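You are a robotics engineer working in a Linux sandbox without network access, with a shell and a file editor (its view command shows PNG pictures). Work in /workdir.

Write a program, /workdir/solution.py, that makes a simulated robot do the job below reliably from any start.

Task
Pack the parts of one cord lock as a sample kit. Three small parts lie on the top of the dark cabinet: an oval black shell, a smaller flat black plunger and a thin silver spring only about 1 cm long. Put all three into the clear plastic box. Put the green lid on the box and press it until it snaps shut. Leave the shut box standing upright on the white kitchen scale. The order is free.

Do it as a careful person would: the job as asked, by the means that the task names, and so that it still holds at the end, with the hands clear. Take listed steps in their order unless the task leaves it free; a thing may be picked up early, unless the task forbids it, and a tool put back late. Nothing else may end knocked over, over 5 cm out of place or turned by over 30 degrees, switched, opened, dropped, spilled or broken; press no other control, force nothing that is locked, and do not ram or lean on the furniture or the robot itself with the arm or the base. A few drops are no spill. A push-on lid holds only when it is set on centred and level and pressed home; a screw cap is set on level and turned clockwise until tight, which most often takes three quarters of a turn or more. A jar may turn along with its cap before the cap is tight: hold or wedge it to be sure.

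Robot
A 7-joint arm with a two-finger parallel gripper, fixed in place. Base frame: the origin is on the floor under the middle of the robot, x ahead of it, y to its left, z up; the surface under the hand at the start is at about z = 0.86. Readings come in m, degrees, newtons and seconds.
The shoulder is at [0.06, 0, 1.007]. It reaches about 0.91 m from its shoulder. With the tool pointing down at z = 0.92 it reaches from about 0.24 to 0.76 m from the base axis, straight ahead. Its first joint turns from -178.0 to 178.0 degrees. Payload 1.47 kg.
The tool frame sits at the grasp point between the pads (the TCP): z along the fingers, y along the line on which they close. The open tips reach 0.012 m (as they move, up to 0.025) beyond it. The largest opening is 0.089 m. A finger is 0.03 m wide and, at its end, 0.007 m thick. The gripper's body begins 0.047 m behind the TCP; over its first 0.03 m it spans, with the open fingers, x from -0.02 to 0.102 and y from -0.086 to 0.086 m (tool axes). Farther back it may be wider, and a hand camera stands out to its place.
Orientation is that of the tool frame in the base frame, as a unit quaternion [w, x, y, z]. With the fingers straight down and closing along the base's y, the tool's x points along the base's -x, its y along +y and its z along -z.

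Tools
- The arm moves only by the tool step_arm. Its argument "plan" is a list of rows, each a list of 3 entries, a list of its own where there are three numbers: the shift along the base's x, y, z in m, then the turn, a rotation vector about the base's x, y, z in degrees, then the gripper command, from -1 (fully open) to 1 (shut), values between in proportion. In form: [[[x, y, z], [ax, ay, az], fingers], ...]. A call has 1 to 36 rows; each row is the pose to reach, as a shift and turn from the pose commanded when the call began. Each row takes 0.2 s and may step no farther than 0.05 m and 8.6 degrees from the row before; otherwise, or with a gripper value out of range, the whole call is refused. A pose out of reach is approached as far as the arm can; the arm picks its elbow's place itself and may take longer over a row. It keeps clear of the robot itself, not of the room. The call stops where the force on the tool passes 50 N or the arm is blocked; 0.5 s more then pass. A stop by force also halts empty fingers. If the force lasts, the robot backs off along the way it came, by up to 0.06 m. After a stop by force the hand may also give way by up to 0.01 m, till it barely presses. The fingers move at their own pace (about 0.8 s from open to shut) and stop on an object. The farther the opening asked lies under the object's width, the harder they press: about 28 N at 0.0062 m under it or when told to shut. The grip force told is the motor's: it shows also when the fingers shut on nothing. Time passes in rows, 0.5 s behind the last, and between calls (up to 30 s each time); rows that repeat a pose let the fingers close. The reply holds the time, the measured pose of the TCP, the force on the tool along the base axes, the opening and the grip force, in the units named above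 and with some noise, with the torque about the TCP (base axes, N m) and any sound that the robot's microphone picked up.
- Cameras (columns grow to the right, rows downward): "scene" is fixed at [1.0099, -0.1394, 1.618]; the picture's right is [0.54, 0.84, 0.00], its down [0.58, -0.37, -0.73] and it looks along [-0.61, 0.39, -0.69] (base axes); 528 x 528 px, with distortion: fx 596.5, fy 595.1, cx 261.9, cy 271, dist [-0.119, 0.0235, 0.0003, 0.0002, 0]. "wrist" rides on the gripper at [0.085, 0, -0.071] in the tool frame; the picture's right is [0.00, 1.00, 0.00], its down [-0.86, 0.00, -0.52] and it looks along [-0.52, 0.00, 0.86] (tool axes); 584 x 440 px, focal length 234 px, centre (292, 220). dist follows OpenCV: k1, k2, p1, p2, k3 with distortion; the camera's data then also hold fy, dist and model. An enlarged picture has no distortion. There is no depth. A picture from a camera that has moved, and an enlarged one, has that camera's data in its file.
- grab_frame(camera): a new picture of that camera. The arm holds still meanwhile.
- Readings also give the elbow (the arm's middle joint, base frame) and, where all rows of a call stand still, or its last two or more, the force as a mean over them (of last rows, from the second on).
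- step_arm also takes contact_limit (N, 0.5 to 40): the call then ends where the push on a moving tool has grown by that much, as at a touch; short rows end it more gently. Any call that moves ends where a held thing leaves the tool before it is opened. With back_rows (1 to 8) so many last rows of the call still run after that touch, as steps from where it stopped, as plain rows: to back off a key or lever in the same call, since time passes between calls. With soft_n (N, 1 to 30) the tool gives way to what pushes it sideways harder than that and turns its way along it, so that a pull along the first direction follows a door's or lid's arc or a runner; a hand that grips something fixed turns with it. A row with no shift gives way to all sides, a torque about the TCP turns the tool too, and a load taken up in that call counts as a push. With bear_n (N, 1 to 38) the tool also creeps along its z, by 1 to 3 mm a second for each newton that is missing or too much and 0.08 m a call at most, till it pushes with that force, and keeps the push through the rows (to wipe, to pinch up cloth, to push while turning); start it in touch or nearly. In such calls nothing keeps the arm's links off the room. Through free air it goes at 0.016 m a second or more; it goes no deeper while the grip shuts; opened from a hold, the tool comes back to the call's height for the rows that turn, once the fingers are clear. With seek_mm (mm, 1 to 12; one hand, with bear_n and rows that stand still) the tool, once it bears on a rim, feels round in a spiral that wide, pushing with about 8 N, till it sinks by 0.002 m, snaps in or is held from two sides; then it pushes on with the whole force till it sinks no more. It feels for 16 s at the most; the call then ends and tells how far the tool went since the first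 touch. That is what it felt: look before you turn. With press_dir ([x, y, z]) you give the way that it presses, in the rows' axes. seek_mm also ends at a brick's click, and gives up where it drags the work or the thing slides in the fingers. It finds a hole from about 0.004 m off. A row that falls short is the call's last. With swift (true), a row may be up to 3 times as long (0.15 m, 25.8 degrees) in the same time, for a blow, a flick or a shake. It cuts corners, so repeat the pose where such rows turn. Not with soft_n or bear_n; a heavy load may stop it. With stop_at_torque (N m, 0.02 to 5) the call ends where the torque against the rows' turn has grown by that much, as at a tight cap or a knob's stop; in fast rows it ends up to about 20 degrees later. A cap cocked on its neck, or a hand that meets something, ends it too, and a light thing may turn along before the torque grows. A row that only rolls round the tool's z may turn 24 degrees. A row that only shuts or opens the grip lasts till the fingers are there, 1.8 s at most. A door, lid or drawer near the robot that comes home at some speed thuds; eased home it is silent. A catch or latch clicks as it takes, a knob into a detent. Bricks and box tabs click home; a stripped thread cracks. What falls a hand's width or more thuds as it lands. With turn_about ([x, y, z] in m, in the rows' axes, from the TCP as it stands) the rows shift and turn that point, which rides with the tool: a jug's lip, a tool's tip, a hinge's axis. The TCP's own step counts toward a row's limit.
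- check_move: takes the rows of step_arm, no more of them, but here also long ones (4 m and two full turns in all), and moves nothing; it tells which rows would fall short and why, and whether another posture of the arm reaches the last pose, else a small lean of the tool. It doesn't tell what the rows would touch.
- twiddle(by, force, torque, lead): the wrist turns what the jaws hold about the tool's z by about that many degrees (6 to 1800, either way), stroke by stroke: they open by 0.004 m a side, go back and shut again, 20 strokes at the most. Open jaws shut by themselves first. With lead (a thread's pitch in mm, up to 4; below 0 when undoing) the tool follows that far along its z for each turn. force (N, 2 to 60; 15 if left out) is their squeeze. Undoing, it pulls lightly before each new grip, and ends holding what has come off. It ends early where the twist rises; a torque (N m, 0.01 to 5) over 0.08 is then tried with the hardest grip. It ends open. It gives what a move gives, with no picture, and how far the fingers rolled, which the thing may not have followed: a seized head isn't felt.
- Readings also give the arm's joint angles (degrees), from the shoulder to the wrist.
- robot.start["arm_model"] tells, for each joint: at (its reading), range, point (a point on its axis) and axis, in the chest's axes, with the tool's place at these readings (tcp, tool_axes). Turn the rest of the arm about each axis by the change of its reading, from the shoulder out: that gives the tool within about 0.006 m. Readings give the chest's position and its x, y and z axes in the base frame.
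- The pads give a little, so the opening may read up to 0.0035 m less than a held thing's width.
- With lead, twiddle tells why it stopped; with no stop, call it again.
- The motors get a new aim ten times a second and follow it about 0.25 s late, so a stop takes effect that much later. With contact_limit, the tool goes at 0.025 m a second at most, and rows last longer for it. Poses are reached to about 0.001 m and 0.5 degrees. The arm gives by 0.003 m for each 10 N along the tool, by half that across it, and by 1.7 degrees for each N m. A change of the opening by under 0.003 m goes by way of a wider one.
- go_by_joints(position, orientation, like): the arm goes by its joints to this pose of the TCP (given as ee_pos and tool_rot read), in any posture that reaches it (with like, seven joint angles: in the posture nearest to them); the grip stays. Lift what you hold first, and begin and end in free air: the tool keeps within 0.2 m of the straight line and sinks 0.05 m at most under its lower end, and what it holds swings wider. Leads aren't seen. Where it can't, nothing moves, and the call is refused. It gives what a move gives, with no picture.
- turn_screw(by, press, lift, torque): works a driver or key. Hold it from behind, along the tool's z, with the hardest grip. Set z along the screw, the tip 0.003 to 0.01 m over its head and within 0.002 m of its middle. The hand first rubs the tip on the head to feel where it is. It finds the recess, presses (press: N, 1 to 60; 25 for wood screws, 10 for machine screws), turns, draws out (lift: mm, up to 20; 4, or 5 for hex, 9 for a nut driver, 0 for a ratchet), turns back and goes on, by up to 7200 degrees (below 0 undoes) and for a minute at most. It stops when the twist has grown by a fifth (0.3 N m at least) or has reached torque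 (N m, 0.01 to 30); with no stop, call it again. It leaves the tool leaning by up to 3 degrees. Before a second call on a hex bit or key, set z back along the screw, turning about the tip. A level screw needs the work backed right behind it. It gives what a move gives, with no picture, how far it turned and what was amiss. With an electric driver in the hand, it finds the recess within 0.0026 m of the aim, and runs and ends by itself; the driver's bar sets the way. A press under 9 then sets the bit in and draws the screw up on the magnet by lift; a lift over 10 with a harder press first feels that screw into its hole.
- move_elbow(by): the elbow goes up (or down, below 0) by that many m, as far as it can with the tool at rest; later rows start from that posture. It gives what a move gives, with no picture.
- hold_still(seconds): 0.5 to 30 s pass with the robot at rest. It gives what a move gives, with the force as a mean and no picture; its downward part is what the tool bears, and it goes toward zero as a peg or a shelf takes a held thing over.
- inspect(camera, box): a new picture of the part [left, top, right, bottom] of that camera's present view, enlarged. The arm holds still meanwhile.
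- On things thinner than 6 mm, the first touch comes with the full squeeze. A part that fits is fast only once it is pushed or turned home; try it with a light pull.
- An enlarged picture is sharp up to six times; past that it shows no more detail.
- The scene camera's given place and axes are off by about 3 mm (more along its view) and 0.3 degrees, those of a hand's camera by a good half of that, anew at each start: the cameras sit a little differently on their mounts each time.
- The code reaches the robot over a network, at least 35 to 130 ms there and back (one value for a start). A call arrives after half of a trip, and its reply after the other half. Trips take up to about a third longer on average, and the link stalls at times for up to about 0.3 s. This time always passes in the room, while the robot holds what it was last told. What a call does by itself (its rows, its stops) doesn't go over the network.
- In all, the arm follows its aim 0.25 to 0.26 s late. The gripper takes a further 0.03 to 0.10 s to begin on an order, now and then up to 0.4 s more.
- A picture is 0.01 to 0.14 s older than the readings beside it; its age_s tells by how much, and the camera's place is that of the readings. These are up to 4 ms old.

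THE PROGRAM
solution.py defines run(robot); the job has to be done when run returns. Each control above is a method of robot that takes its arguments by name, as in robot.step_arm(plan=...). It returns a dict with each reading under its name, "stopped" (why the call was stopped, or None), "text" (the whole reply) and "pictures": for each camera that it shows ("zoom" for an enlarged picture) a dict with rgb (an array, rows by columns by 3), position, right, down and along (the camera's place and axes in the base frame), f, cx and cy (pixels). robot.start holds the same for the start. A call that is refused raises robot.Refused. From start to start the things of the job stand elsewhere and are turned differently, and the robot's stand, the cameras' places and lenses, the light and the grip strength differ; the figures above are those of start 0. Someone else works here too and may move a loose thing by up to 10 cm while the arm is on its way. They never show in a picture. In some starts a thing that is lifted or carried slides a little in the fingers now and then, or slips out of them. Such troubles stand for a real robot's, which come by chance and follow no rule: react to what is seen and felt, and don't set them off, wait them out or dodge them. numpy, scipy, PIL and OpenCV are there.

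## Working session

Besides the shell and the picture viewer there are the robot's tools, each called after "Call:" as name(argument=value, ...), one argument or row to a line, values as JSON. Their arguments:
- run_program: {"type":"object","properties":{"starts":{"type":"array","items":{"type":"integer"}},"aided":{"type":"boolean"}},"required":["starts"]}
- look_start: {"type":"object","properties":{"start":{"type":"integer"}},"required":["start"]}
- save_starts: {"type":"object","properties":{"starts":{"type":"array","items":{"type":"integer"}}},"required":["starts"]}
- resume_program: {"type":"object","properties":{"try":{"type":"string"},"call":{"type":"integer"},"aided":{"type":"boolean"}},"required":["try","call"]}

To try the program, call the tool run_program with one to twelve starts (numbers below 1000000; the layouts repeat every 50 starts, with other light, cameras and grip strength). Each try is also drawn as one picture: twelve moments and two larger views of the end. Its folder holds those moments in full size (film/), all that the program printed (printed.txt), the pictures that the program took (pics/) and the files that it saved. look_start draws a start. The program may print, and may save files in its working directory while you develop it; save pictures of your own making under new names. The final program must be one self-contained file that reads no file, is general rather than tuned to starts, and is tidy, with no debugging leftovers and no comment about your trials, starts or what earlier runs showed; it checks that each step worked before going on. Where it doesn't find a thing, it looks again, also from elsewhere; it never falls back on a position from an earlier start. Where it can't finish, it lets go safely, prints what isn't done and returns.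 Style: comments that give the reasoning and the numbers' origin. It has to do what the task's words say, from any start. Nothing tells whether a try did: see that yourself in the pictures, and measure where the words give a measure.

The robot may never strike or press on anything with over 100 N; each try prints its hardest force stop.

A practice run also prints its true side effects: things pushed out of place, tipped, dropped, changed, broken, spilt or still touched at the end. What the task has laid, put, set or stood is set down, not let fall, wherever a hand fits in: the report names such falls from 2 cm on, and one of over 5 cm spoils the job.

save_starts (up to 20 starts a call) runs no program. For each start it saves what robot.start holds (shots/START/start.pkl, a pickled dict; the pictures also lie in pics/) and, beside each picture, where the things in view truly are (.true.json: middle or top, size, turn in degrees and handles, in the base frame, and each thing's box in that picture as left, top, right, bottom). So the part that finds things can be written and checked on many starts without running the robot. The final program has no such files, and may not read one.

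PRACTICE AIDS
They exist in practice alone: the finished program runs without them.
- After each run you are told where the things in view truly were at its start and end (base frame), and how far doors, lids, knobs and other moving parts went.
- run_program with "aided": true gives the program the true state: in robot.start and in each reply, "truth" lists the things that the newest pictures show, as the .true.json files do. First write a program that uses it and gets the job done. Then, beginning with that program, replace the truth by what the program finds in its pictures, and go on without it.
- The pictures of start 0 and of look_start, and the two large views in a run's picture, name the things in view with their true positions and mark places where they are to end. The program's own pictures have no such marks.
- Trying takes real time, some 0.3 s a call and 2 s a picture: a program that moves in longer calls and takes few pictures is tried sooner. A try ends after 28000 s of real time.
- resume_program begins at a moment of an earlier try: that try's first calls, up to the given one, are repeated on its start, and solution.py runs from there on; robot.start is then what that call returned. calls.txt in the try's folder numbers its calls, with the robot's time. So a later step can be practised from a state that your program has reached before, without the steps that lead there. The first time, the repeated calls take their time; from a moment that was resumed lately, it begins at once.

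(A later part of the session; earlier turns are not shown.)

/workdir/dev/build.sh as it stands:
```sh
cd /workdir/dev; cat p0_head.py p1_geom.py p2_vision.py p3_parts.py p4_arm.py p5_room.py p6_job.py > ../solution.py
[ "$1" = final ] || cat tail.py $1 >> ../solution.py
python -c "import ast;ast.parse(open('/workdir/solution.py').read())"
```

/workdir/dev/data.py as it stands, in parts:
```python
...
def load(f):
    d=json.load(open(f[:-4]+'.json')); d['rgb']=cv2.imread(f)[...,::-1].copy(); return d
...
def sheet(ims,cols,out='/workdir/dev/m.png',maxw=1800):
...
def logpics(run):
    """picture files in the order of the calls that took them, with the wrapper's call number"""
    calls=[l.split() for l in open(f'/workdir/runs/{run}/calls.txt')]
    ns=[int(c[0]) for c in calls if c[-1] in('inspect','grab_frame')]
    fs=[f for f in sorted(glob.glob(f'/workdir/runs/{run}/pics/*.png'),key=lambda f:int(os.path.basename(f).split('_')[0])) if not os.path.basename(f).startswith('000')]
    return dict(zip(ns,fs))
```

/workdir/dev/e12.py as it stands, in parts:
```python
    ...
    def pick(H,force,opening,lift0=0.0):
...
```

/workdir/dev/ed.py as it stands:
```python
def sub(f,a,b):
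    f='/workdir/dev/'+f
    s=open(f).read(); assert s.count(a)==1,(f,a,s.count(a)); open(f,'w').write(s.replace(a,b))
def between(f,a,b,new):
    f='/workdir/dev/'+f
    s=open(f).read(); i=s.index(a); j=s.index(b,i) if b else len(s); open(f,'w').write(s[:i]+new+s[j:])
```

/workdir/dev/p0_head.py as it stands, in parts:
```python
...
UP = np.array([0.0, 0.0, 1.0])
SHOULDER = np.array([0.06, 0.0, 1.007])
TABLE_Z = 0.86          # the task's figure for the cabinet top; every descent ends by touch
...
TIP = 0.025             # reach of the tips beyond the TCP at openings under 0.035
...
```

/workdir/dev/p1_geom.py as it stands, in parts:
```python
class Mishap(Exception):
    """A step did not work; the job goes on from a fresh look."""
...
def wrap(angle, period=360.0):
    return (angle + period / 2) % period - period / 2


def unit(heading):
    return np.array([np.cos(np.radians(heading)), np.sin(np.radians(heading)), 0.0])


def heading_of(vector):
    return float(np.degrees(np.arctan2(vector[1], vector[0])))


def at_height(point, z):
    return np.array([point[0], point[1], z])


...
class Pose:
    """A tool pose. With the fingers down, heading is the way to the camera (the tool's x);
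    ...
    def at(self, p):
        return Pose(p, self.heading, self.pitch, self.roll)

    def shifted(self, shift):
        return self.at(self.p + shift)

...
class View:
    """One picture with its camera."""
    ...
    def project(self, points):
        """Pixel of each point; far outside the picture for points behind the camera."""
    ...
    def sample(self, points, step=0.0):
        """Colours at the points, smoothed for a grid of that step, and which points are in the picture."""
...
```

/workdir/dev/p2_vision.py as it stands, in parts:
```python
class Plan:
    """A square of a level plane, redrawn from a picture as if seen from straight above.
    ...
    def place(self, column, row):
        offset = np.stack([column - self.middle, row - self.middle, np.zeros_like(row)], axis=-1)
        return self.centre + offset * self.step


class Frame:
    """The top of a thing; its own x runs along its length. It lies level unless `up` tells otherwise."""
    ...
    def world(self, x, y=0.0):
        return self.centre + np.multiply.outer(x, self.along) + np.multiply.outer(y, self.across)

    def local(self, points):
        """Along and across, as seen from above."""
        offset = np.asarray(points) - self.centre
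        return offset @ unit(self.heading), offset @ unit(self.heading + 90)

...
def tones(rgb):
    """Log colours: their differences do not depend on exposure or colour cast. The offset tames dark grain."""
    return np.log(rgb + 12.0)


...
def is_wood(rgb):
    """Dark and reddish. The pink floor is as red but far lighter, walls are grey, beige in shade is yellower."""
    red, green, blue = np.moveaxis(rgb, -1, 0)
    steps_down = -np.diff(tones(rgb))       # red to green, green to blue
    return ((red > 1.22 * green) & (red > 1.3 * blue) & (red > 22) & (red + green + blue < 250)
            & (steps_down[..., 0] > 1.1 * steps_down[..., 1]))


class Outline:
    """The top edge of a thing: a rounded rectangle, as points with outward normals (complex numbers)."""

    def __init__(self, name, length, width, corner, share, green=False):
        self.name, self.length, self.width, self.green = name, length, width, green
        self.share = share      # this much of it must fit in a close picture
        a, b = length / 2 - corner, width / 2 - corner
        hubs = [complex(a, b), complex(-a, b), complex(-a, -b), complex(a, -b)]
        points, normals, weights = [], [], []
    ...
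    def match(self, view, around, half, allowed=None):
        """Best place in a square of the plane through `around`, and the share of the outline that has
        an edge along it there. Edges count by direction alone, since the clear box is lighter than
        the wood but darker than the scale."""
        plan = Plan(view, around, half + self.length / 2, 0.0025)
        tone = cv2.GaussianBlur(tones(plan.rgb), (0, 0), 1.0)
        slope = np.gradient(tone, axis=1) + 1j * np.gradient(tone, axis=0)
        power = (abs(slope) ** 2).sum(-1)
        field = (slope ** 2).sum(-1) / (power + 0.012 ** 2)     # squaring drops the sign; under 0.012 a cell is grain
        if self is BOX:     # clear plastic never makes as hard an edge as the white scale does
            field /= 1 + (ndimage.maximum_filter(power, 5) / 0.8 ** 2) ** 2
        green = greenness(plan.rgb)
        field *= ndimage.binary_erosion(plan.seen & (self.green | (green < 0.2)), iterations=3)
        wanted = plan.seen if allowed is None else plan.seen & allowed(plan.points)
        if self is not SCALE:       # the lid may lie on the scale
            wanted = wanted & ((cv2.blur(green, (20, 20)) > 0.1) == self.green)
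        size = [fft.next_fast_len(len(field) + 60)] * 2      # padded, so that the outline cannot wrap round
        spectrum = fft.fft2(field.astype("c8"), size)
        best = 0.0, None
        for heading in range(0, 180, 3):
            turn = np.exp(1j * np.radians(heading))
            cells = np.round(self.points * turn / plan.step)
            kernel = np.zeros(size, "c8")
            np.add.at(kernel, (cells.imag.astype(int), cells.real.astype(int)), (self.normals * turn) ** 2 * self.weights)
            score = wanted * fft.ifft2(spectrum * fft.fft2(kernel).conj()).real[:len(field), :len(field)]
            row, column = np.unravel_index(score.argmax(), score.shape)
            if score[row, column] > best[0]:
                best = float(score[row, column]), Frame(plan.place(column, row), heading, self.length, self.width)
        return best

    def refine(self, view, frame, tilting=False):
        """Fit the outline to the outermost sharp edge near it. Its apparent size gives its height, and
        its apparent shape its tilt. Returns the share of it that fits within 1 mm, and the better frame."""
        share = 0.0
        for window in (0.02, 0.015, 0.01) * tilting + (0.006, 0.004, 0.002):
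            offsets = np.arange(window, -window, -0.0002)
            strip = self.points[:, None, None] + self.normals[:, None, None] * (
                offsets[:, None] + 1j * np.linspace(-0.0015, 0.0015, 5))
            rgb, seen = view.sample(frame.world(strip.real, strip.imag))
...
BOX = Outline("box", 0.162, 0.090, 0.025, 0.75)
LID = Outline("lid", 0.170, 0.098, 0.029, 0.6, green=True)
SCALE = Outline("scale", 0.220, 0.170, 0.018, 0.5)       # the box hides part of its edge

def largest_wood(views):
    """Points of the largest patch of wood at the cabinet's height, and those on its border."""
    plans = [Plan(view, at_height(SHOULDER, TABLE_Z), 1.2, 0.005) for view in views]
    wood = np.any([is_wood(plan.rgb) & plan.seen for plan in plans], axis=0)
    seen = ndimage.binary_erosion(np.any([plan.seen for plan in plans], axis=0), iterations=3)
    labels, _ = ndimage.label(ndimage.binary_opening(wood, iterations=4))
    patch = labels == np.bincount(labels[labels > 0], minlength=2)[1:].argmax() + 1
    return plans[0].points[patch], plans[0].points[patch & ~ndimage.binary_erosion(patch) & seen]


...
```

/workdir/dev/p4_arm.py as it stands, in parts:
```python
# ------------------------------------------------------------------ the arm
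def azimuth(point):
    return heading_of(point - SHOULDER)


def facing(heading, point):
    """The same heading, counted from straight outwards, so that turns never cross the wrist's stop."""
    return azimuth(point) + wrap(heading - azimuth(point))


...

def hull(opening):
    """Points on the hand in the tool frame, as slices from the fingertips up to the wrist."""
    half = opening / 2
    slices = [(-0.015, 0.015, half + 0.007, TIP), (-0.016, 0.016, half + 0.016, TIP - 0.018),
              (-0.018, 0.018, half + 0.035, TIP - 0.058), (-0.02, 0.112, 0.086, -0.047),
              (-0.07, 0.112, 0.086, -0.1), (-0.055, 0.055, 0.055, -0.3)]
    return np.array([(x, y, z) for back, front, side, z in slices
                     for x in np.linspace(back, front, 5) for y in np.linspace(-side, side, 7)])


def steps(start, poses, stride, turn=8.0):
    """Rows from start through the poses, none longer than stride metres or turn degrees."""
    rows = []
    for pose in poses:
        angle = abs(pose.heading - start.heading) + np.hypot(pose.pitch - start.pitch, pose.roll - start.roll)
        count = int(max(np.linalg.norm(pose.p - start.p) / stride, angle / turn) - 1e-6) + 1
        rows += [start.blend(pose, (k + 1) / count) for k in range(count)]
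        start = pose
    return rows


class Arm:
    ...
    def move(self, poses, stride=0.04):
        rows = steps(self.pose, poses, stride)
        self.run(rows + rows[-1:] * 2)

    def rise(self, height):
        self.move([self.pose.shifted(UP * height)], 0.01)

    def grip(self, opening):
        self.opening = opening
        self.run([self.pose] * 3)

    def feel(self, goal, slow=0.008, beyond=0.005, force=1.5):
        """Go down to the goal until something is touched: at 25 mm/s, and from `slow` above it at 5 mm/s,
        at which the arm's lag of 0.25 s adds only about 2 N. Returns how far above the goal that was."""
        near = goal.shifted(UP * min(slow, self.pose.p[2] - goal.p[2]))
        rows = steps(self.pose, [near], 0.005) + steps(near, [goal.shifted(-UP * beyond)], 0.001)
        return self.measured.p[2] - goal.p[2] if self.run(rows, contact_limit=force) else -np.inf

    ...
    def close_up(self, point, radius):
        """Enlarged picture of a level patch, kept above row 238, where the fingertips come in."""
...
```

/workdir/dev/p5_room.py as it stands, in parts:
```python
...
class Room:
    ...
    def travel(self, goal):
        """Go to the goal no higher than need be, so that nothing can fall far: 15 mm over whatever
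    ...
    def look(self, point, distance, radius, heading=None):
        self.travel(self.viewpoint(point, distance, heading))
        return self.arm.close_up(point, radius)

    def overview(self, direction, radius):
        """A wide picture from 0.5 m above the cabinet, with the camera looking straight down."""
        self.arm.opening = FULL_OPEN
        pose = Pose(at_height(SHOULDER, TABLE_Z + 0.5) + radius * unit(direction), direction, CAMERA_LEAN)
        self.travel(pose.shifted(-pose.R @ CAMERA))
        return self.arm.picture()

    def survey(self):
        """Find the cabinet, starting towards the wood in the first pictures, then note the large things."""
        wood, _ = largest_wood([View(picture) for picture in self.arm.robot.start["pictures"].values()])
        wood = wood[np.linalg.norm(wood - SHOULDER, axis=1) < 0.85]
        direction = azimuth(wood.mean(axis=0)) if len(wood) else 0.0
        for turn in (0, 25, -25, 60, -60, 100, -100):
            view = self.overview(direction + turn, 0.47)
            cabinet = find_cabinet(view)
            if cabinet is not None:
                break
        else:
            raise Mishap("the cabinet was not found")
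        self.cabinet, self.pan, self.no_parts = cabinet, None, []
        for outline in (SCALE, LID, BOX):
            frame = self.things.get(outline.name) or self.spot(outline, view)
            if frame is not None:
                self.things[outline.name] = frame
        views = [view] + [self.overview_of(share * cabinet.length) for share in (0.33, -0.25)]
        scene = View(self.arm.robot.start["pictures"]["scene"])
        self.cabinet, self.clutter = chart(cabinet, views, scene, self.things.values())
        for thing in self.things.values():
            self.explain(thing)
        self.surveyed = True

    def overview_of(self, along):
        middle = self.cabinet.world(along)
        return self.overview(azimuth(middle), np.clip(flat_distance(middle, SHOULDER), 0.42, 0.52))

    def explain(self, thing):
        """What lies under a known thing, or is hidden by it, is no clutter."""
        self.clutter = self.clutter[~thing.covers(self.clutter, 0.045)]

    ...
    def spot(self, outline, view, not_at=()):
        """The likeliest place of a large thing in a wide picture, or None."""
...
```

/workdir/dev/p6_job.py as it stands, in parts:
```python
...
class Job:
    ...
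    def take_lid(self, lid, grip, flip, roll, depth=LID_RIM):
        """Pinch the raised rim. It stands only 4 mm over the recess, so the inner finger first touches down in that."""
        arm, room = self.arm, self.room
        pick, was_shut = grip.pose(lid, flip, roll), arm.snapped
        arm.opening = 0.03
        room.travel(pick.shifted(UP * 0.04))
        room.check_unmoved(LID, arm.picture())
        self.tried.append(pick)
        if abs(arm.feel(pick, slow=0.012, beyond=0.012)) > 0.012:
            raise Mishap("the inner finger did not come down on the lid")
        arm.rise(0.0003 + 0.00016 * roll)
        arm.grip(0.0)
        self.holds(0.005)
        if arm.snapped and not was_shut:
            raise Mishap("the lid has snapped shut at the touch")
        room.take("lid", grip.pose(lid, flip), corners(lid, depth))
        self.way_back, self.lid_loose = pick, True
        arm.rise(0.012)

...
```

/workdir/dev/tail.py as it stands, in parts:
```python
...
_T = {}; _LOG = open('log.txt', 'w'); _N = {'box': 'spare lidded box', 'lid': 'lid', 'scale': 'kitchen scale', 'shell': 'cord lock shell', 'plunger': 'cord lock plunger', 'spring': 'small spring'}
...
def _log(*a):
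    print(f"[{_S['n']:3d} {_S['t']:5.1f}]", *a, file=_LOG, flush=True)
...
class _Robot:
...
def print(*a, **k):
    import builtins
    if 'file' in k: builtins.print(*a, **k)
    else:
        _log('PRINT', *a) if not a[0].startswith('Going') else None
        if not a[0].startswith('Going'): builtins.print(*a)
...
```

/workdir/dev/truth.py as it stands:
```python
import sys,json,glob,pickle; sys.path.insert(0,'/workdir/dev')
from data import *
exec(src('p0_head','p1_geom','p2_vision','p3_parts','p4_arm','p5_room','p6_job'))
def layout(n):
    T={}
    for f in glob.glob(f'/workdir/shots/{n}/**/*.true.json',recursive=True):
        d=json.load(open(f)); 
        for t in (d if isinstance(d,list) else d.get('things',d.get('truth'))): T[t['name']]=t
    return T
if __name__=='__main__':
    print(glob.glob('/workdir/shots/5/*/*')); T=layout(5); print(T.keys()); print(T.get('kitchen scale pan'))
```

View /workdir/dev/m.png

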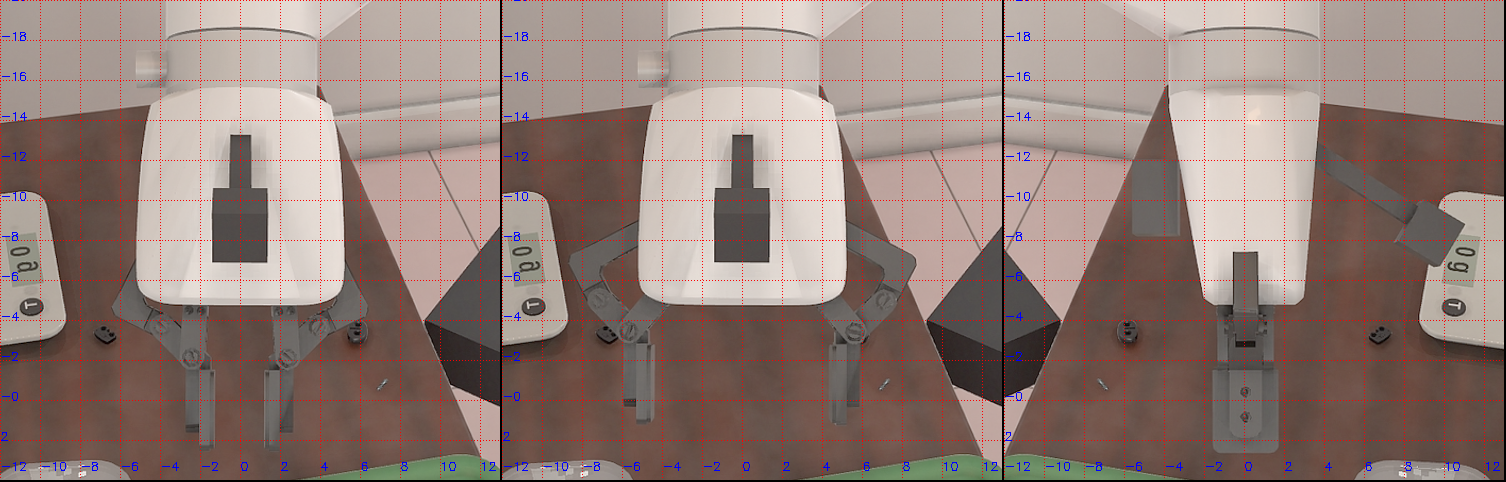

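```bash
cd /workdir/dev; cat > /tmp/e4.py <<'EOF'
import sys; sys.path.insert(0,'/workdir/dev')
from ed import *
between('p4_arm.py','def hull(','def steps','''def hull(opening):
    """Points on the hand in the tool frame, as slices (x from, x to, half width, z) measured in pictures of it."""
    half = opening / 2
    slices = [(-0.015, 0.015, half + 0.007, TIP), (-0.016, 0.016, half + 0.015, 0.016),        # fingers
              (-0.016, 0.016, half + 0.017, -0.015), (-0.014, 0.014, half + 0.035, -0.032),
              (-0.008, 0.008, min(half + 0.051, 0.087), -0.043),                                # knuckles
              (-0.023, 0.03, 0.053, -0.047), (-0.057, 0.035, 0.053, -0.082),                    # body
              (0.075, 0.112, 0.015, -0.064), (0.04, 0.112, 0.015, -0.095),                      # camera
              (-0.057, 0.055, 0.06, -0.16), (-0.055, 0.055, 0.055, -0.3)]                       # wrist
    return np.array([(x, y, z) for back, front, side, z in slices
                     for x in np.linspace(back, front, 4) for y in np.linspace(-side, side, 5)])


''')
sub('p6_job.py','''        arm.rise(0.0003 + 0.00016 * roll)
''','''        # If it drags on that floor, or meets the rim before the outer finger does, the lid rocks on its tabs
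        # and ducks away. The small move inwards also frees the joints, which would swallow a bare rise of 0.7 mm.
        arm.move([arm.pose.shifted(UP * (0.0007 + 0.00016 * roll) + 0.003 * grip.side * pick.R[:, 1])])
''')
EOF
python /tmp/e4.py; cat > x_spr.py <<'EOF'

def _variants(robot):
    robot = _Robot(robot); job = Job(robot); arm, room = job.arm, job.room
    room.cabinet = Frame([0.5, 0.2, TABLE_Z], -45, 3, 3)
    home = at_height([t for t in robot.start['truth'] if t['name'] == 'small spring'][0]['centre'], TABLE_Z) if 0 else np.array([0.355, 0.161, TABLE_Z])
    for skew, pitch, slide, press, asks in VARIANTS:
        arm.opening = 0.025
        room.look(home, 0.2, 0.09); t = _T['small spring']; home = at_height(t['centre'], TABLE_Z)
        h = azimuth(home) + wrap(t['yaw'] + 90 + skew - azimuth(home), 180)      # skew 0: across its round
        pose = Pose(home, h, pitch); pose = pose.shifted(-pose.R @ [slide, 0, TIP])
        pose = pose.shifted(UP * (TABLE_Z - pose.world(hull(0.02))[:, 2].min()))
        room.travel(pose.shifted(UP * 0.02)); f = arm.feel(pose)
        if press: arm.move([arm.pose.shifted(-UP * press)])
        ws = []
        for a in asks: arm.grip(a); ws.append(arm.width)
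        z = arm.pose; up = None
        try:
            arm.rise(0.02); arm.close_up(arm.pose.world([0, 0, 0.025]), 0.03); up = _T['small spring']['centre']
            arm.feel(z, slow=0.006)
        except Mishap: pass
        _log('RES', skew, pitch, slide, press, asks, f'feel {f*1000:.1f}', ws, 'after', up, 'from', home.round(3))
        arm.grip(0.022); arm.rise(0.02)
VARIANTS = [(0, 0, 0, 0, [0.0]), (0, 0, 0, 0.001, [0.0]), (0, 0, 0, 0.003, [0.0]), (0, 0, 0, 0, [0.006, 0.002]), (0, 0, 0, 0.002, [0.005, 0.0015]), (30, 0, 0, 0.001, [0.0]),
            (60, 0, 0, 0, [0.0]), (70, 0, 0, 0, [0.0]), (70, 0, 0, 0, [0.009]), (90, 6, -0.01, 0, [0.0]), (90, 12, -0.01, 0, [0.0]), (90, 12, -0.012, 0.001, [0.009]), (90, 20, -0.012, 0, [0.009])]
run = _variants
EOF
bash build.sh x_spr.py
```

```text
(no output)
```

Call:
run_program(
  starts=[0],
  aided=true,
)

```text
start 0: the program ran to its end; ended at 227 s after 132 calls; force stops 0; side effects: none; picture: runs/038_start0/film.png
truly, at the start (base frame, m): cord lock shell middle [0.32, 0.202, 0.863], turned 152.0 degrees; spare lidded box middle [0.639, 0.226, 0.89], turned 142.0 degrees; cord lock plunger middle [0.424, 0.358, 0.862], turned 102.0 degrees; kitchen scale pan top [0.478, 0.523, 0.878], turned -45.0 degrees; lid middle [0.479, 0.086, 0.878], turned 45.0 degrees
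truly, at the end (base frame, m): cord lock shell middle [0.32, 0.202, 0.863], turned 152.0 degrees; spare lidded box middle [0.639, 0.226, 0.89], turned 142.0 degrees; cord lock plunger middle [0.424, 0.358, 0.862], turned 102.0 degrees; small spring middle [0.352, 0.142, 0.861], turned -85.0 degrees; kitchen scale pan top [0.478, 0.523, 0.878], turned -45.0 degrees; lid middle [0.479, 0.086, 0.878], turned 45.0 degrees; kitchen scale tare button middle [0.443, 0.411, 0.879], slid to -0.0 (shut 0.0, open 0.002); kitchen scale middle [0.465, 0.51, 0.869], turned -45.0 degrees
truly, parts that move: middle cabinet drawer slides from 0 (shut) to 320 (open) mm: 0 at the start, 0 to 0 on the way, 0 at the end; kitchen scale tare button slides from 0 (shut) to 2 (open) mm: -0 at the start, -0 to -0 on the way, -0 at the end; left cabinet drawer slides from 0 (shut) to 320 (open) mm: 0 at the start, 0 to 0 on the way, 0 at the end; right cabinet drawer slides from 0 (shut) to 320 (open) mm: 0 at the start, 0 to 0 on the way, 0 at the end
```

```bash
cd /workdir; d=$(ls -d runs/* | tail -1); echo $d; grep "RES\|MISHAP\|Error" $d/log.txt | cut -c12-150
```

```text
runs/038_start0
 RES 0 0 0 0 [0.0] feel 0.2 [0.0] after [0.355, 0.161, 0.861] from [0.355 0.161 0.86 ]
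 RES 0 0 0 0.001 [0.0] feel 0.1 [0.0001] after [0.356, 0.154, 0.861] from [0.355 0.155 0.86 ]
 MISHAP the arm stopped in row 3: the held thing left the tool
 RES 0 0 0 0.003 [0.0] feel 0.5 [0.0001] after None from [0.356 0.161 0.86 ]
 RES 0 0 0 0 [0.006, 0.002] feel 0.2 [0.0059, 0.0018] after [0.355, 0.159, 0.861] from [0.356 0.16  0.86 ]
 RES 0 0 0 0.002 [0.005, 0.0015] feel 0.3 [0.0051, 0.0] after [0.356, 0.161, 0.861] from [0.356 0.16  0.86 ]
 MISHAP the arm stopped in row 3: the held thing left the tool
 RES 30 0 0 0.001 [0.0] feel 0.2 [0.0] after None from [0.355 0.152 0.86 ]
 RES 60 0 0 0 [0.0] feel 0.2 [0.0] after [0.352, 0.155, 0.861] from [0.355 0.152 0.86 ]
 MISHAP the arm stopped in row 3: the held thing left the tool
 RES 70 0 0 0 [0.0] feel 0.1 [0.0] after None from [0.35  0.143 0.86 ]
 RES 70 0 0 0 [0.009] feel 0.3 [0.0099] after [0.351, 0.142, 0.861] from [0.351 0.142 0.86 ]
 RES 90 6 -0.01 0 [0.0] feel 0.3 [0.0122] after [0.351, 0.142, 0.881] from [0.352 0.142 0.86 ]
 RES 90 12 -0.01 0 [0.0] feel 0.1 [0.0119] after [0.351, 0.144, 0.881] from [0.352 0.142 0.86 ]
 RES 90 12 -0.012 0.001 [0.009] feel 0.2 [0.0122] after [0.352, 0.142, 0.881] from [0.352 0.142 0.86 ]
 RES 90 20 -0.012 0 [0.009] feel 0.1 [0.012] after [0.353, 0.142, 0.882] from [0.352 0.143 0.86 ]
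```

```bash
cd /workdir; awk '/PACK shell/{f=1} f' runs/032_start22/log.txt | grep -v "match\|refine\|LET_GO\|CHECK" | cut -c1-150 | head -44; echo; grep -B12 -m1 "inside of the box" runs/032_start20/log.txt | grep -v match | cut -c1-150; head -1 runs/032_start20/log.txt; grep clutter runs/032_start2[02]/log.txt | cut -c1-250
```

```text
[ 71 140.6] PACK shell
[ 71 140.6] MISHAP the shell is out of reach
[ 72 142.3]   grip 0.0294 -> 0.0291
[ 76 149.6]   travel off (0.3648,0.4843,1.0169) h57.8 p12.0 r0.0 (0.3661,0.4846,1.0133) h57.5 p12.2 r-0.0
[ 77 149.6] contents {'spring', 'plunger'}
[ 79 153.0]   parts [shell (0.7255,0.4571,0.8630) h176.5 23.0x15.8 err along 1.5 across -1.0 yaw 2.5 t]
[ 79 153.0] PACK shell
[ 79 153.0] MISHAP the shell is out of reach
[ 80 154.7]   grip 0.0391 -> 0.039
[ 82 159.8]   travel off (0.3648,0.4843,1.1209) h57.8 p12.0 r0.0 (0.3677,0.4814,1.1216) h57.8 p12.1 r-0.0
[ 84 162.0]   travel off (0.3648,0.4840,1.0169) h57.8 p12.0 r0.0 (0.3620,0.4851,1.0160) h57.8 p12.0 r-0.1
[ 85 162.0] contents {'spring', 'plunger'}
[ 87 165.3]   parts [shell (0.7256,0.4572,0.8630) h176.0 22.7x15.7 err along 1.5 across -1.1 yaw 2.0 t]
[ 87 165.3] PACK shell
[ 87 165.3] MISHAP the shell is out of reach
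[ 88 167.1]   grip 0.0490 -> 0.049
[ 90 173.1]   travel off (0.3882,0.2840,1.2552) h40.9 p31.2 r0.0 (0.3923,0.2844,1.2565) h40.8 p31.1 r0.3
[ 91 173.1] cabinet (0.6525,0.4325,0.8600) h0.0 935.0x520.0
[ 92 175.4]   travel off (0.4964,0.2095,1.2552) h25.6 p31.2 r0.0 (0.4927,0.2084,1.2566) h25.8 p31.2 r-0.3
[ 95 178.0] clutter 0.9 527 [(25, 0), (25, 5), (25, 10), (30, 0), (30, 5), (30, 10), (35, 0), (35, 5), (35, 10), (40, -10), (40, -5), (45, -10), (45, 
[101 184.5] contents {'spring', 'plunger'}
[103 187.8]   parts [shell (0.7253,0.4569,0.8630) h175.6 23.1x15.4 err along 1.7 across -0.8 yaw 1.6 t]
[103 187.8] PACK shell
[103 187.8]   part_grip (0.7216,0.4562,0.8892) h10.6 p30.0 r0.0 open 0.037 skew 15
[105 195.4]   feel -0.5 xy err 0.8 at (0.7223,0.4565,0.8887) h10.5 p30.0 r0.2 w 0.0371
[106 197.0]   TRUTH moved cord lock shell [0.727, 0.456, 0.863] -> [0.745, 0.463, 0.863] 6.0 0
[106 197.0]   grip 0.0000 -> 0.0
[106 197.0] MISHAP the fingers hold nothing
[107 198.4]   grip 0.0100 -> 0.0095
[109 205.3]   travel off (0.3648,0.4842,1.1209) h57.8 p12.0 r0.0 (0.3663,0.4872,1.1214) h57.7 p11.9 r0.1
[111 207.5]   travel off (0.3647,0.4844,1.0169) h57.8 p12.0 r0.0 (0.3628,0.4870,1.0185) h57.7 p11.9 r0.1
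[112 207.5] contents {'spring', 'plunger'}
[114 210.9]   parts [shell (0.7432,0.4632,0.8630) h-174.1 22.9x15.5 err along 1.7 across -0.4 yaw -0.1 ]
[114 210.9] PACK shell
[114 210.9]   part_grip (0.7367,0.4625,0.8890) h5.9 p36.0 r0.0 open 0.032 skew 0
[116 218.5]   feel -0.1 xy err 1.5 at (0.7369,0.4610,0.8889) h5.9 p36.0 r0.1 w 0.0321
[117 220.1]   grip 0.0000 -> 0.0149
[119 224.0]   STOP stopped in row 10: the held thing left the tool; the commanded pose is now the measured one
[119 224.0] MISHAP the arm stopped in row 10: the held thing left the tool
[119 224.0] MISHAP the fingers hold nothing
[119 224.0] MISHAP the fingers hold nothing
[120 225.4]   grip 0.0101 -> 0.01
[125 233.7] contents {'spring', 'plunger'}
[127 236.4]   parts

[ 58 136.3]   refine box 0.21 (0.4432,0.4611,0.8977) h90.5 162.0x90.0  err along -58.9 across -124.7 yaw 1.5 tilt 0 z [0.878, 0.939]
[ 58 136.3]   refine box 0.97 (0.3167,0.5187,0.9343) h-0.5 162.0x90.0  err along -1.3 across -0.3 yaw 0.5 tilt 0 z [0.878, 0.939]
[ 58 136.3]   CHECK scale
[ 58 136.3]   refine scale 0.86 (0.3209,0.5244,0.8816) h90.1 220.0x170.0  err along 2.4 across -0.9 yaw 0.1 tilt 0 z [0.86, 0.878]
[ 60 138.9] contents {'spring', 'plunger'}
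[ 62 142.9]   parts
[ 64 146.0]   parts
[ 66 149.3]   parts [shell (0.4068,0.3849,0.8630) h72.1 22.0x15.8 err along -0.8 across 2.1 yaw -0.9 ]
[ 68 152.8]   parts [shell (0.4076,0.3847,0.8630) h75.0 22.2x15.2 err along -0.6 across 1.3 yaw 2.0 t]
[ 68 152.8] PACK shell
[ 68 152.8] MISHAP the inside of the box is out of reach
[  3   6.3] cabinet (0.5625,0.3850,0.8600) h0.0 1105.0x515.0
runs/032_start20/log.txt:[  7  14.4] clutter 0.97 538 [(-45, 10), (-45, 15), (-45, 20), (-45, 25), (35, -10), (35, -5), (35, 0), (35, 5), (35, 10), (40, -10), (40, -5), (40, 0), (40, 5), (40, 10), (45, -10), (45, -5)]
runs/032_start20/log.txt:[ 92 188.2] clutter 0.98 533 [(-45, 10), (-45, 15), (-45, 20), (-45, 25), (35, -10), (35, -5), (35, 0), (35, 5), (35, 10), (40, -10), (40, -5), (40, 0), (40, 5), (40, 10), (45, -10), (45, -5)]
runs/032_start22/log.txt:[  7  11.9] clutter 0.52 0 []
runs/032_start22/log.txt:[ 95 178.0] clutter 0.9 527 [(25, 0), (25, 5), (25, 10), (30, 0), (30, 5), (30, 10), (35, 0), (35, 5), (35, 10), (40, -10), (40, -5), (45, -10), (45, -5)]
```

```bash
cd /workdir/dev; cat t_cab4.py | head -40; python - <<'EOF'
from truth import *
ims=[]
for r in ('032_start22','032_start20'):
    L=logpics(r); ims+=[load(L[n])['rgb'] for n in (3,5,7)]
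sheet(ims,3,maxw=1500)
EOF
head -1 ../runs/032_start22/log.txt
```

```text
from truth import *
import time
for d in sorted(glob.glob('/workdir/runs/02[789]_start*'))+sorted(glob.glob('/workdir/runs/010_start*')):
    run=os.path.basename(d); L=logpics(run); k=[k for k in sorted(L) if 'wrist' in L[k]]
    if not k: continue
    T=layout(int(run.split('start')[1])); v=View(load(L[k[0]])); t=time.time(); c=find_cabinet(v)
    if c is None: print(run,'None',end=' | '); continue
    x,y=c.local(np.array(T['lid']['centre'])) if 'lid' in T else (0,0)
    print(run[1:3],run[9:],f"{wrap(c.heading-T['kitchen scale pan']['yaw']):.1f} w{c.width:.3f} l{c.length:.2f} back{c.width/2-y:.3f}",end=' | ')
print(time.time()-t)
[  3   6.4] cabinet (0.4963,0.4297,0.8600) h269.5 534.1x570.0
```

View /workdir/dev/m.png

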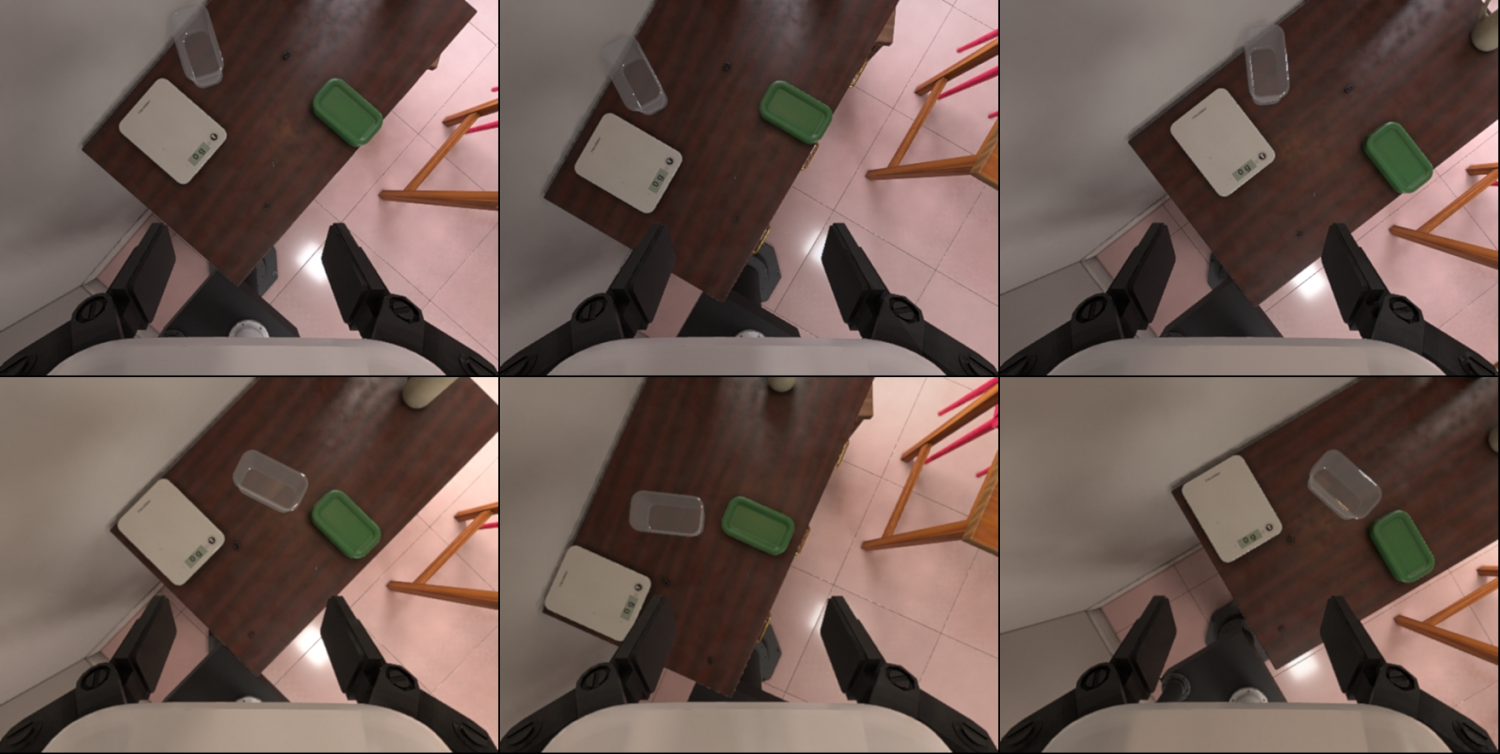

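```bash
cd /workdir/dev; cat > /tmp/e5.py <<'EOF'
import sys; sys.path.insert(0,'/workdir/dev')
from ed import *
between('p2_vision.py','def largest_wood(',None,'''def way_to_wood(views):
    """The direction from the shoulder to the largest patch of wood within reach at the cabinet's height."""
    plans = [Plan(view, at_height(SHOULDER, TABLE_Z), 0.85, 0.005) for view in views]
    labels, count = ndimage.label(ndimage.binary_opening(
        np.any([is_wood(plan.rgb) & plan.seen for plan in plans], axis=0), iterations=4))
    if not count:
        return 0.0
    return azimuth(plans[0].points[labels == np.bincount(labels[labels > 0]).argmax()].mean(axis=0))


def find_cabinet(views, length=0.92, width=0.52):
    """The cabinet's top, with `across` pointing at the wall behind it, or None: the rectangle along which
    wood most often meets something lighter in a sharp edge. Glare on the wood has no such edge."""
    field = 0.0
    for view in views:
        plan = Plan(view, at_height(SHOULDER, TABLE_Z), 1.27, 0.005)
        light = cv2.GaussianBlur(tones(plan.rgb).mean(axis=-1), (0, 0), 1.0)
        slope = np.gradient(light, axis=1) + 1j * np.gradient(light, axis=0)
        by_wood = ndimage.binary_dilation(ndimage.binary_opening(is_wood(plan.rgb), iterations=2), iterations=5)
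        field += slope * abs(slope) / (abs(slope) ** 2 + 0.12 ** 2) * by_wood * ndimage.binary_erosion(plan.seen, iterations=3)
    points, normals = [], []
    for normal, out, half in ((1, length, width), (-1, length, width), (1j, width, length), (-1j, width, length)):
        side = normal * (out / 2 + 1j * np.arange(-half / 2, half / 2, plan.step))
        points, normals = [*points, *side], [*normals, *np.full(len(side), normal)]
    score, (column, row), heading = best_fit(
        field / len(views), np.array(points) / plan.step, np.array(normals) * plan.step, 1, np.arange(0, 180, 1.0))
    if score < 0.5:     # metres of edge
        return None
    centre = plan.place(column, row)
    return Frame(centre, heading + 180 * (unit(heading + 90) @ (centre - SHOULDER) < 0), length, width)


def find_clutter(cabinet, overviews, scene):
    """Points of the cabinet's top where something stands: no picture shows wood there.
    Glare, and the stretched image of a tall thing, lie elsewhere in each."""
    points = cabinet.world(*np.meshgrid(*(np.arange(0.015 - size / 2, size / 2 - 0.012, 0.005)
                                          for size in (cabinet.length, cabinet.width))))
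    wood, shown = np.zeros((2, *points.shape[:2]), bool)
    for view in [*overviews, scene]:
        rgb, seen = view.sample(points, 0.005)
        wood |= seen & is_wood(rgb)
        if view is not scene:
            shown |= seen & (view.project(points)[1] < 255)       # the open fingers begin at this row
    return points[ndimage.binary_opening(shown & ~wood, np.ones((6, 6)))]       # 30 mm: larger than the parts
''')
sub('p2_vision.py','class Outline:','''def best_fit(field, cells, normals, order, headings, allowed=True):
    """Slide and turn a shape over a field of edge directions; all are complex numbers, and normals turn
    `order` times as fast as the shape. Returns the best score with its (column, row) and heading."""
    size = [fft.next_fast_len(len(field) + int(abs(cells).max()) + 1)] * 2      # padded, so that nothing wraps round
    spectrum = fft.fft2(field.astype("c8"), size)
    best = 0.0, (0, 0), 0.0
    for heading in headings:
        turn = np.exp(1j * np.radians(heading))
        places = np.round(cells * turn)
        kernel = np.zeros(size, "c8")
        np.add.at(kernel, (places.imag.astype(int), places.real.astype(int)), normals * turn ** order)
        score = allowed * fft.ifft2(spectrum * fft.fft2(kernel).conj()).real[:len(field), :len(field)]
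        row, column = np.unravel_index(score.argmax(), score.shape)
        if score[row, column] > best[0]:
            best = float(score[row, column]), (column, row), heading
    return best


class Outline:''')
between('p2_vision.py','        size = [fft.next_fast_len(len(field) + 60)]','    def refine','''        score, cell, heading = best_fit(field, self.points / plan.step, self.normals ** 2 * self.weights, 2,
                                        range(0, 180, 3), wanted)
        return score, Frame(plan.place(*np.array(cell)), heading, self.length, self.width)

''')
between('p5_room.py','        wood, _ = largest_wood','    def overview_of','''        start = {name: View(picture) for name, picture in self.arm.robot.start["pictures"].items()}
        direction = way_to_wood(start.values())
        for turn in (0, 25, -25, 60, -60, 100, -100):
            view = self.overview(direction + turn, 0.47)
            cabinet = find_cabinet([view])
            if cabinet is not None:
                break
        else:
            raise Mishap("the cabinet was not found")
        self.cabinet, self.pan, self.no_parts = cabinet, None, []
        for outline in (SCALE, LID, BOX):
            frame = self.things.get(outline.name) or self.spot(outline, view)
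            if frame is not None:
                self.things[outline.name] = frame
        views = [view] + [self.overview_of(along) for along in (0.3, -0.23)]
        self.cabinet = find_cabinet(views) or cabinet
        self.clutter = find_clutter(self.cabinet, views, start["scene"])
        for thing in self.things.values():
            self.explain(thing)
        self.surveyed = True

''')
between('p4_arm.py','def azimuth','def facing','')
sub('p1_geom.py','def at_height','''def azimuth(point):
    return heading_of(point - SHOULDER)


def at_height''')
EOF
python /tmp/e5.py; cat > t_cab5.py <<'EOF'
from truth import *
import time
from multiprocessing import Pool
def one(d):
    run=os.path.basename(d); L=logpics(run); k=[k for k in sorted(L) if 'wrist' in L[k]]
    if not k: return ''
    T=layout(int(run.split('start')[1])); vs=[View(load(L[i])) for i in k[:3] if i<=7]; yaw=T['kitchen scale pan']['yaw']; o=run[1:3]+' '+run[9:]
    dr=[np.array(T[n+' cabinet drawer']['centre'])+unit(yaw)*s*0.294 for n,s in (('left',1),('middle',0),('right',-1)) if n+' cabinet drawer' in T]
    for v in ([vs[:1],vs] if len(vs)==3 else [vs[:1]]):
        S.clear(); c=find_cabinet(v)
        if c is None: o+=f' None {S[0]:.2f}'; continue
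        x,y=c.local(dr[0]) if dr else (9,9)
        o+=f" [{S[0]:.2f} {wrap(c.heading-yaw):.0f} {x*1000:.0f} {y*1000:.0f}]"
    return o
S=[]; bf=best_fit
def best_fit(*a):
    r=bf(*a); S.append(r[0]); return r
ds=[d for p in sys.argv[1:] for d in sorted(glob.glob(f'/workdir/runs/{p}_start*'))]
t=time.time(); one(ds[0]); print(time.time()-t)
with Pool(4) as p: print(' | '.join(p.map(one,ds)))
EOF
nproc; timeout 560 python t_cab5.py 032 029 028 010
```

```text
2Traceback (most recent call last):
  File "/workdir/dev/t_cab5.py", line 19, in <module>
    t=time.time(); one(ds[0]); print(time.time()-t)
                   ~~~^^^^^^^
  File "/workdir/dev/t_cab5.py", line 13, in one
    o+=f" [{S[0]:.2f} {wrap(c.heading-yaw):.0f} {x*1000:.0f} {y*1000:.0f}]"
            ~^^^
IndexError: list index out of range
```

```bash
cd /workdir/dev; sed -i 's/^ds=/import truth; truth.best_fit=best_fit\nds=/; s/Pool(4)/Pool(2)/' t_cab5.py; timeout 570 python t_cab5.py 032 029 028 010
```

```text
1.9694466590881348
32 12 [1.25 0 9000 9000] [0.99 0 9000 9000] | 32 15 [1.25 0 9000 9000] [1.10 0 9000 9000] | 32 17 [1.53 0 9000 9000] [1.32 0 9000 9000] | 32 18 [0.96 -1 9000 9000] [0.89 -1 9000 9000] | 32 19 [1.47 0 0 -103] [1.16 0 0 -103] | 32 2 [1.10 -1 9000 9000] [0.99 -1 9000 9000] | 32 20 [1.02 0 9000 9000] [0.92 0 9000 9000] | 32 21 [1.03 0 9000 9000] [0.98 0 9000 9000] | 32 22 [1.17 0 9000 9000] [1.06 0 9000 9000] | 32 4 [1.14 -1 9000 9000] [1.01 -1 9000 9000] | 32 5 [1.48 0 9000 9000] [1.20 0 9000 9000] | 32 9 [1.06 -1 9000 9000] [0.90 -1 9000 9000] | 29 10 [1.05 0 9000 9000] [0.96 0 9000 9000] | 29 11 [0.93 -1 9000 9000] [0.83 0 9000 9000] | 29 12 [1.25 0 9000 9000] [0.99 0 9000 9000] | 29 13 [1.50 0 9000 9000] [1.23 0 9000 9000] | 29 14 [0.90 -1 9000 9000] [0.81 0 9000 9000] | 29 15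 [1.25 0 9000 9000] [1.11 0 9000 9000] | 29 16 [1.51 0 9000 9000] [1.33 0 9000 9000] | 29 2 [1.10 -1 9000 9000] [0.99 -1 9000 9000] | 29 4 [1.15 -1 9000 9000] [0.96 -1 9000 9000] | 29 5 [1.46 0 9000 9000] [1.18 0 9000 9000] | 29 7 [1.40 0 0 -103] [1.09 0 0 -103] | 29 9 [1.06 -1 9000 9000] [0.89 -1 9000 9000] | 28 0 [1.50 -1 9000 9000] [1.29 0 9000 9000] | 28 1 [1.28 0 9000 9000] [1.13 0 9000 9000] | 28 12 [1.25 0 9000 9000] [1.00 0 9000 9000] | 28 3 [1.56 0 1 -97] [1.36 0 1 -97] | 28 5 [1.47 0 9000 9000] [1.22 0 9000 9000] | 28 6 [0.92 -1 9000 9000] [0.85 -1 9000 9000] | 28 8 [0.99 0 9000 9000] [0.90 0 9000 9000] | 28 9 [1.06 -1 9000 9000] [0.90 -1 9000 9000] | 10 1 [1.13 0 9000 9000] | 10 10 [0.80 0 9000 9000] | 10 12 [0.89 0 9000 9000] | 10 16 [1.43 0 9000 9000] | 10 19 [1.39 0 0 -103] | 10 2 [1.09 -1 9000 9000] | 10 3 [1.50 0 1 -97] | 10 4 [1.04 -1 9000 9000] | 10 5 [1.55 0 9000 9000] | 10 7 [1.42 0 5 -103] | 10 8 [0.82 0 9000 9000] | 10 9 [0.85 0 9000 9000]
```

```bash
cd /workdir/dev; sed -i 's/np.arange(0, 180, 1.0))/np.arange(0, 180, 0.5))/' p2_vision.py; python - <<'EOF'
from truth import *
ims=[]
for r in ('032_start22','032_start20','032_start9','032_start2','028_start6','029_start14'):
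    L=logpics(r); vs=[View(load(L[n])) for n in (3,5,7)]; c=find_cabinet(vs); v=vs[0]; im=v.rgb.copy()
    sc=View(load(f'/workdir/runs/{r}/pics/000_scene.png')) if os.path.exists(f'/workdir/runs/{r}/pics/000_scene.png') else View(pickle.load(open(f'/workdir/shots/{r[9:]}/start.pkl','rb'))['pictures']['scene'])
    cl=find_clutter(c,vs,sc); u,w=v.project(cl)
    for a,b in zip(u,w): cv2.circle(im,(int(a),int(b)),0,(0,255,255))
    u,w=v.project(c.world(np.array([-1,1,1,-1])*0.46,np.array([-1,-1,1,1])*0.26)); cv2.polylines(im,[np.int32(np.c_[u,w]*16)],True,(0,255,0),1,cv2.LINE_AA,4)
    ims.append(im[:380]); print(r,c.centre.round(3),c.heading)
sheet(ims,3)
EOF
```

```text
032_start22 [0.67 0.43 0.86] 359.5
032_start20 [0.67  0.385 0.86 ] 0.0
032_start9 [0.81 0.38 0.86] 359.0
032_start2 [ 0.485 -0.615  0.86 ] 269.0
028_start6 [0.67  0.435 0.86 ] 359.5
029_start14 [ 0.435 -0.67   0.86 ] 270.0
```

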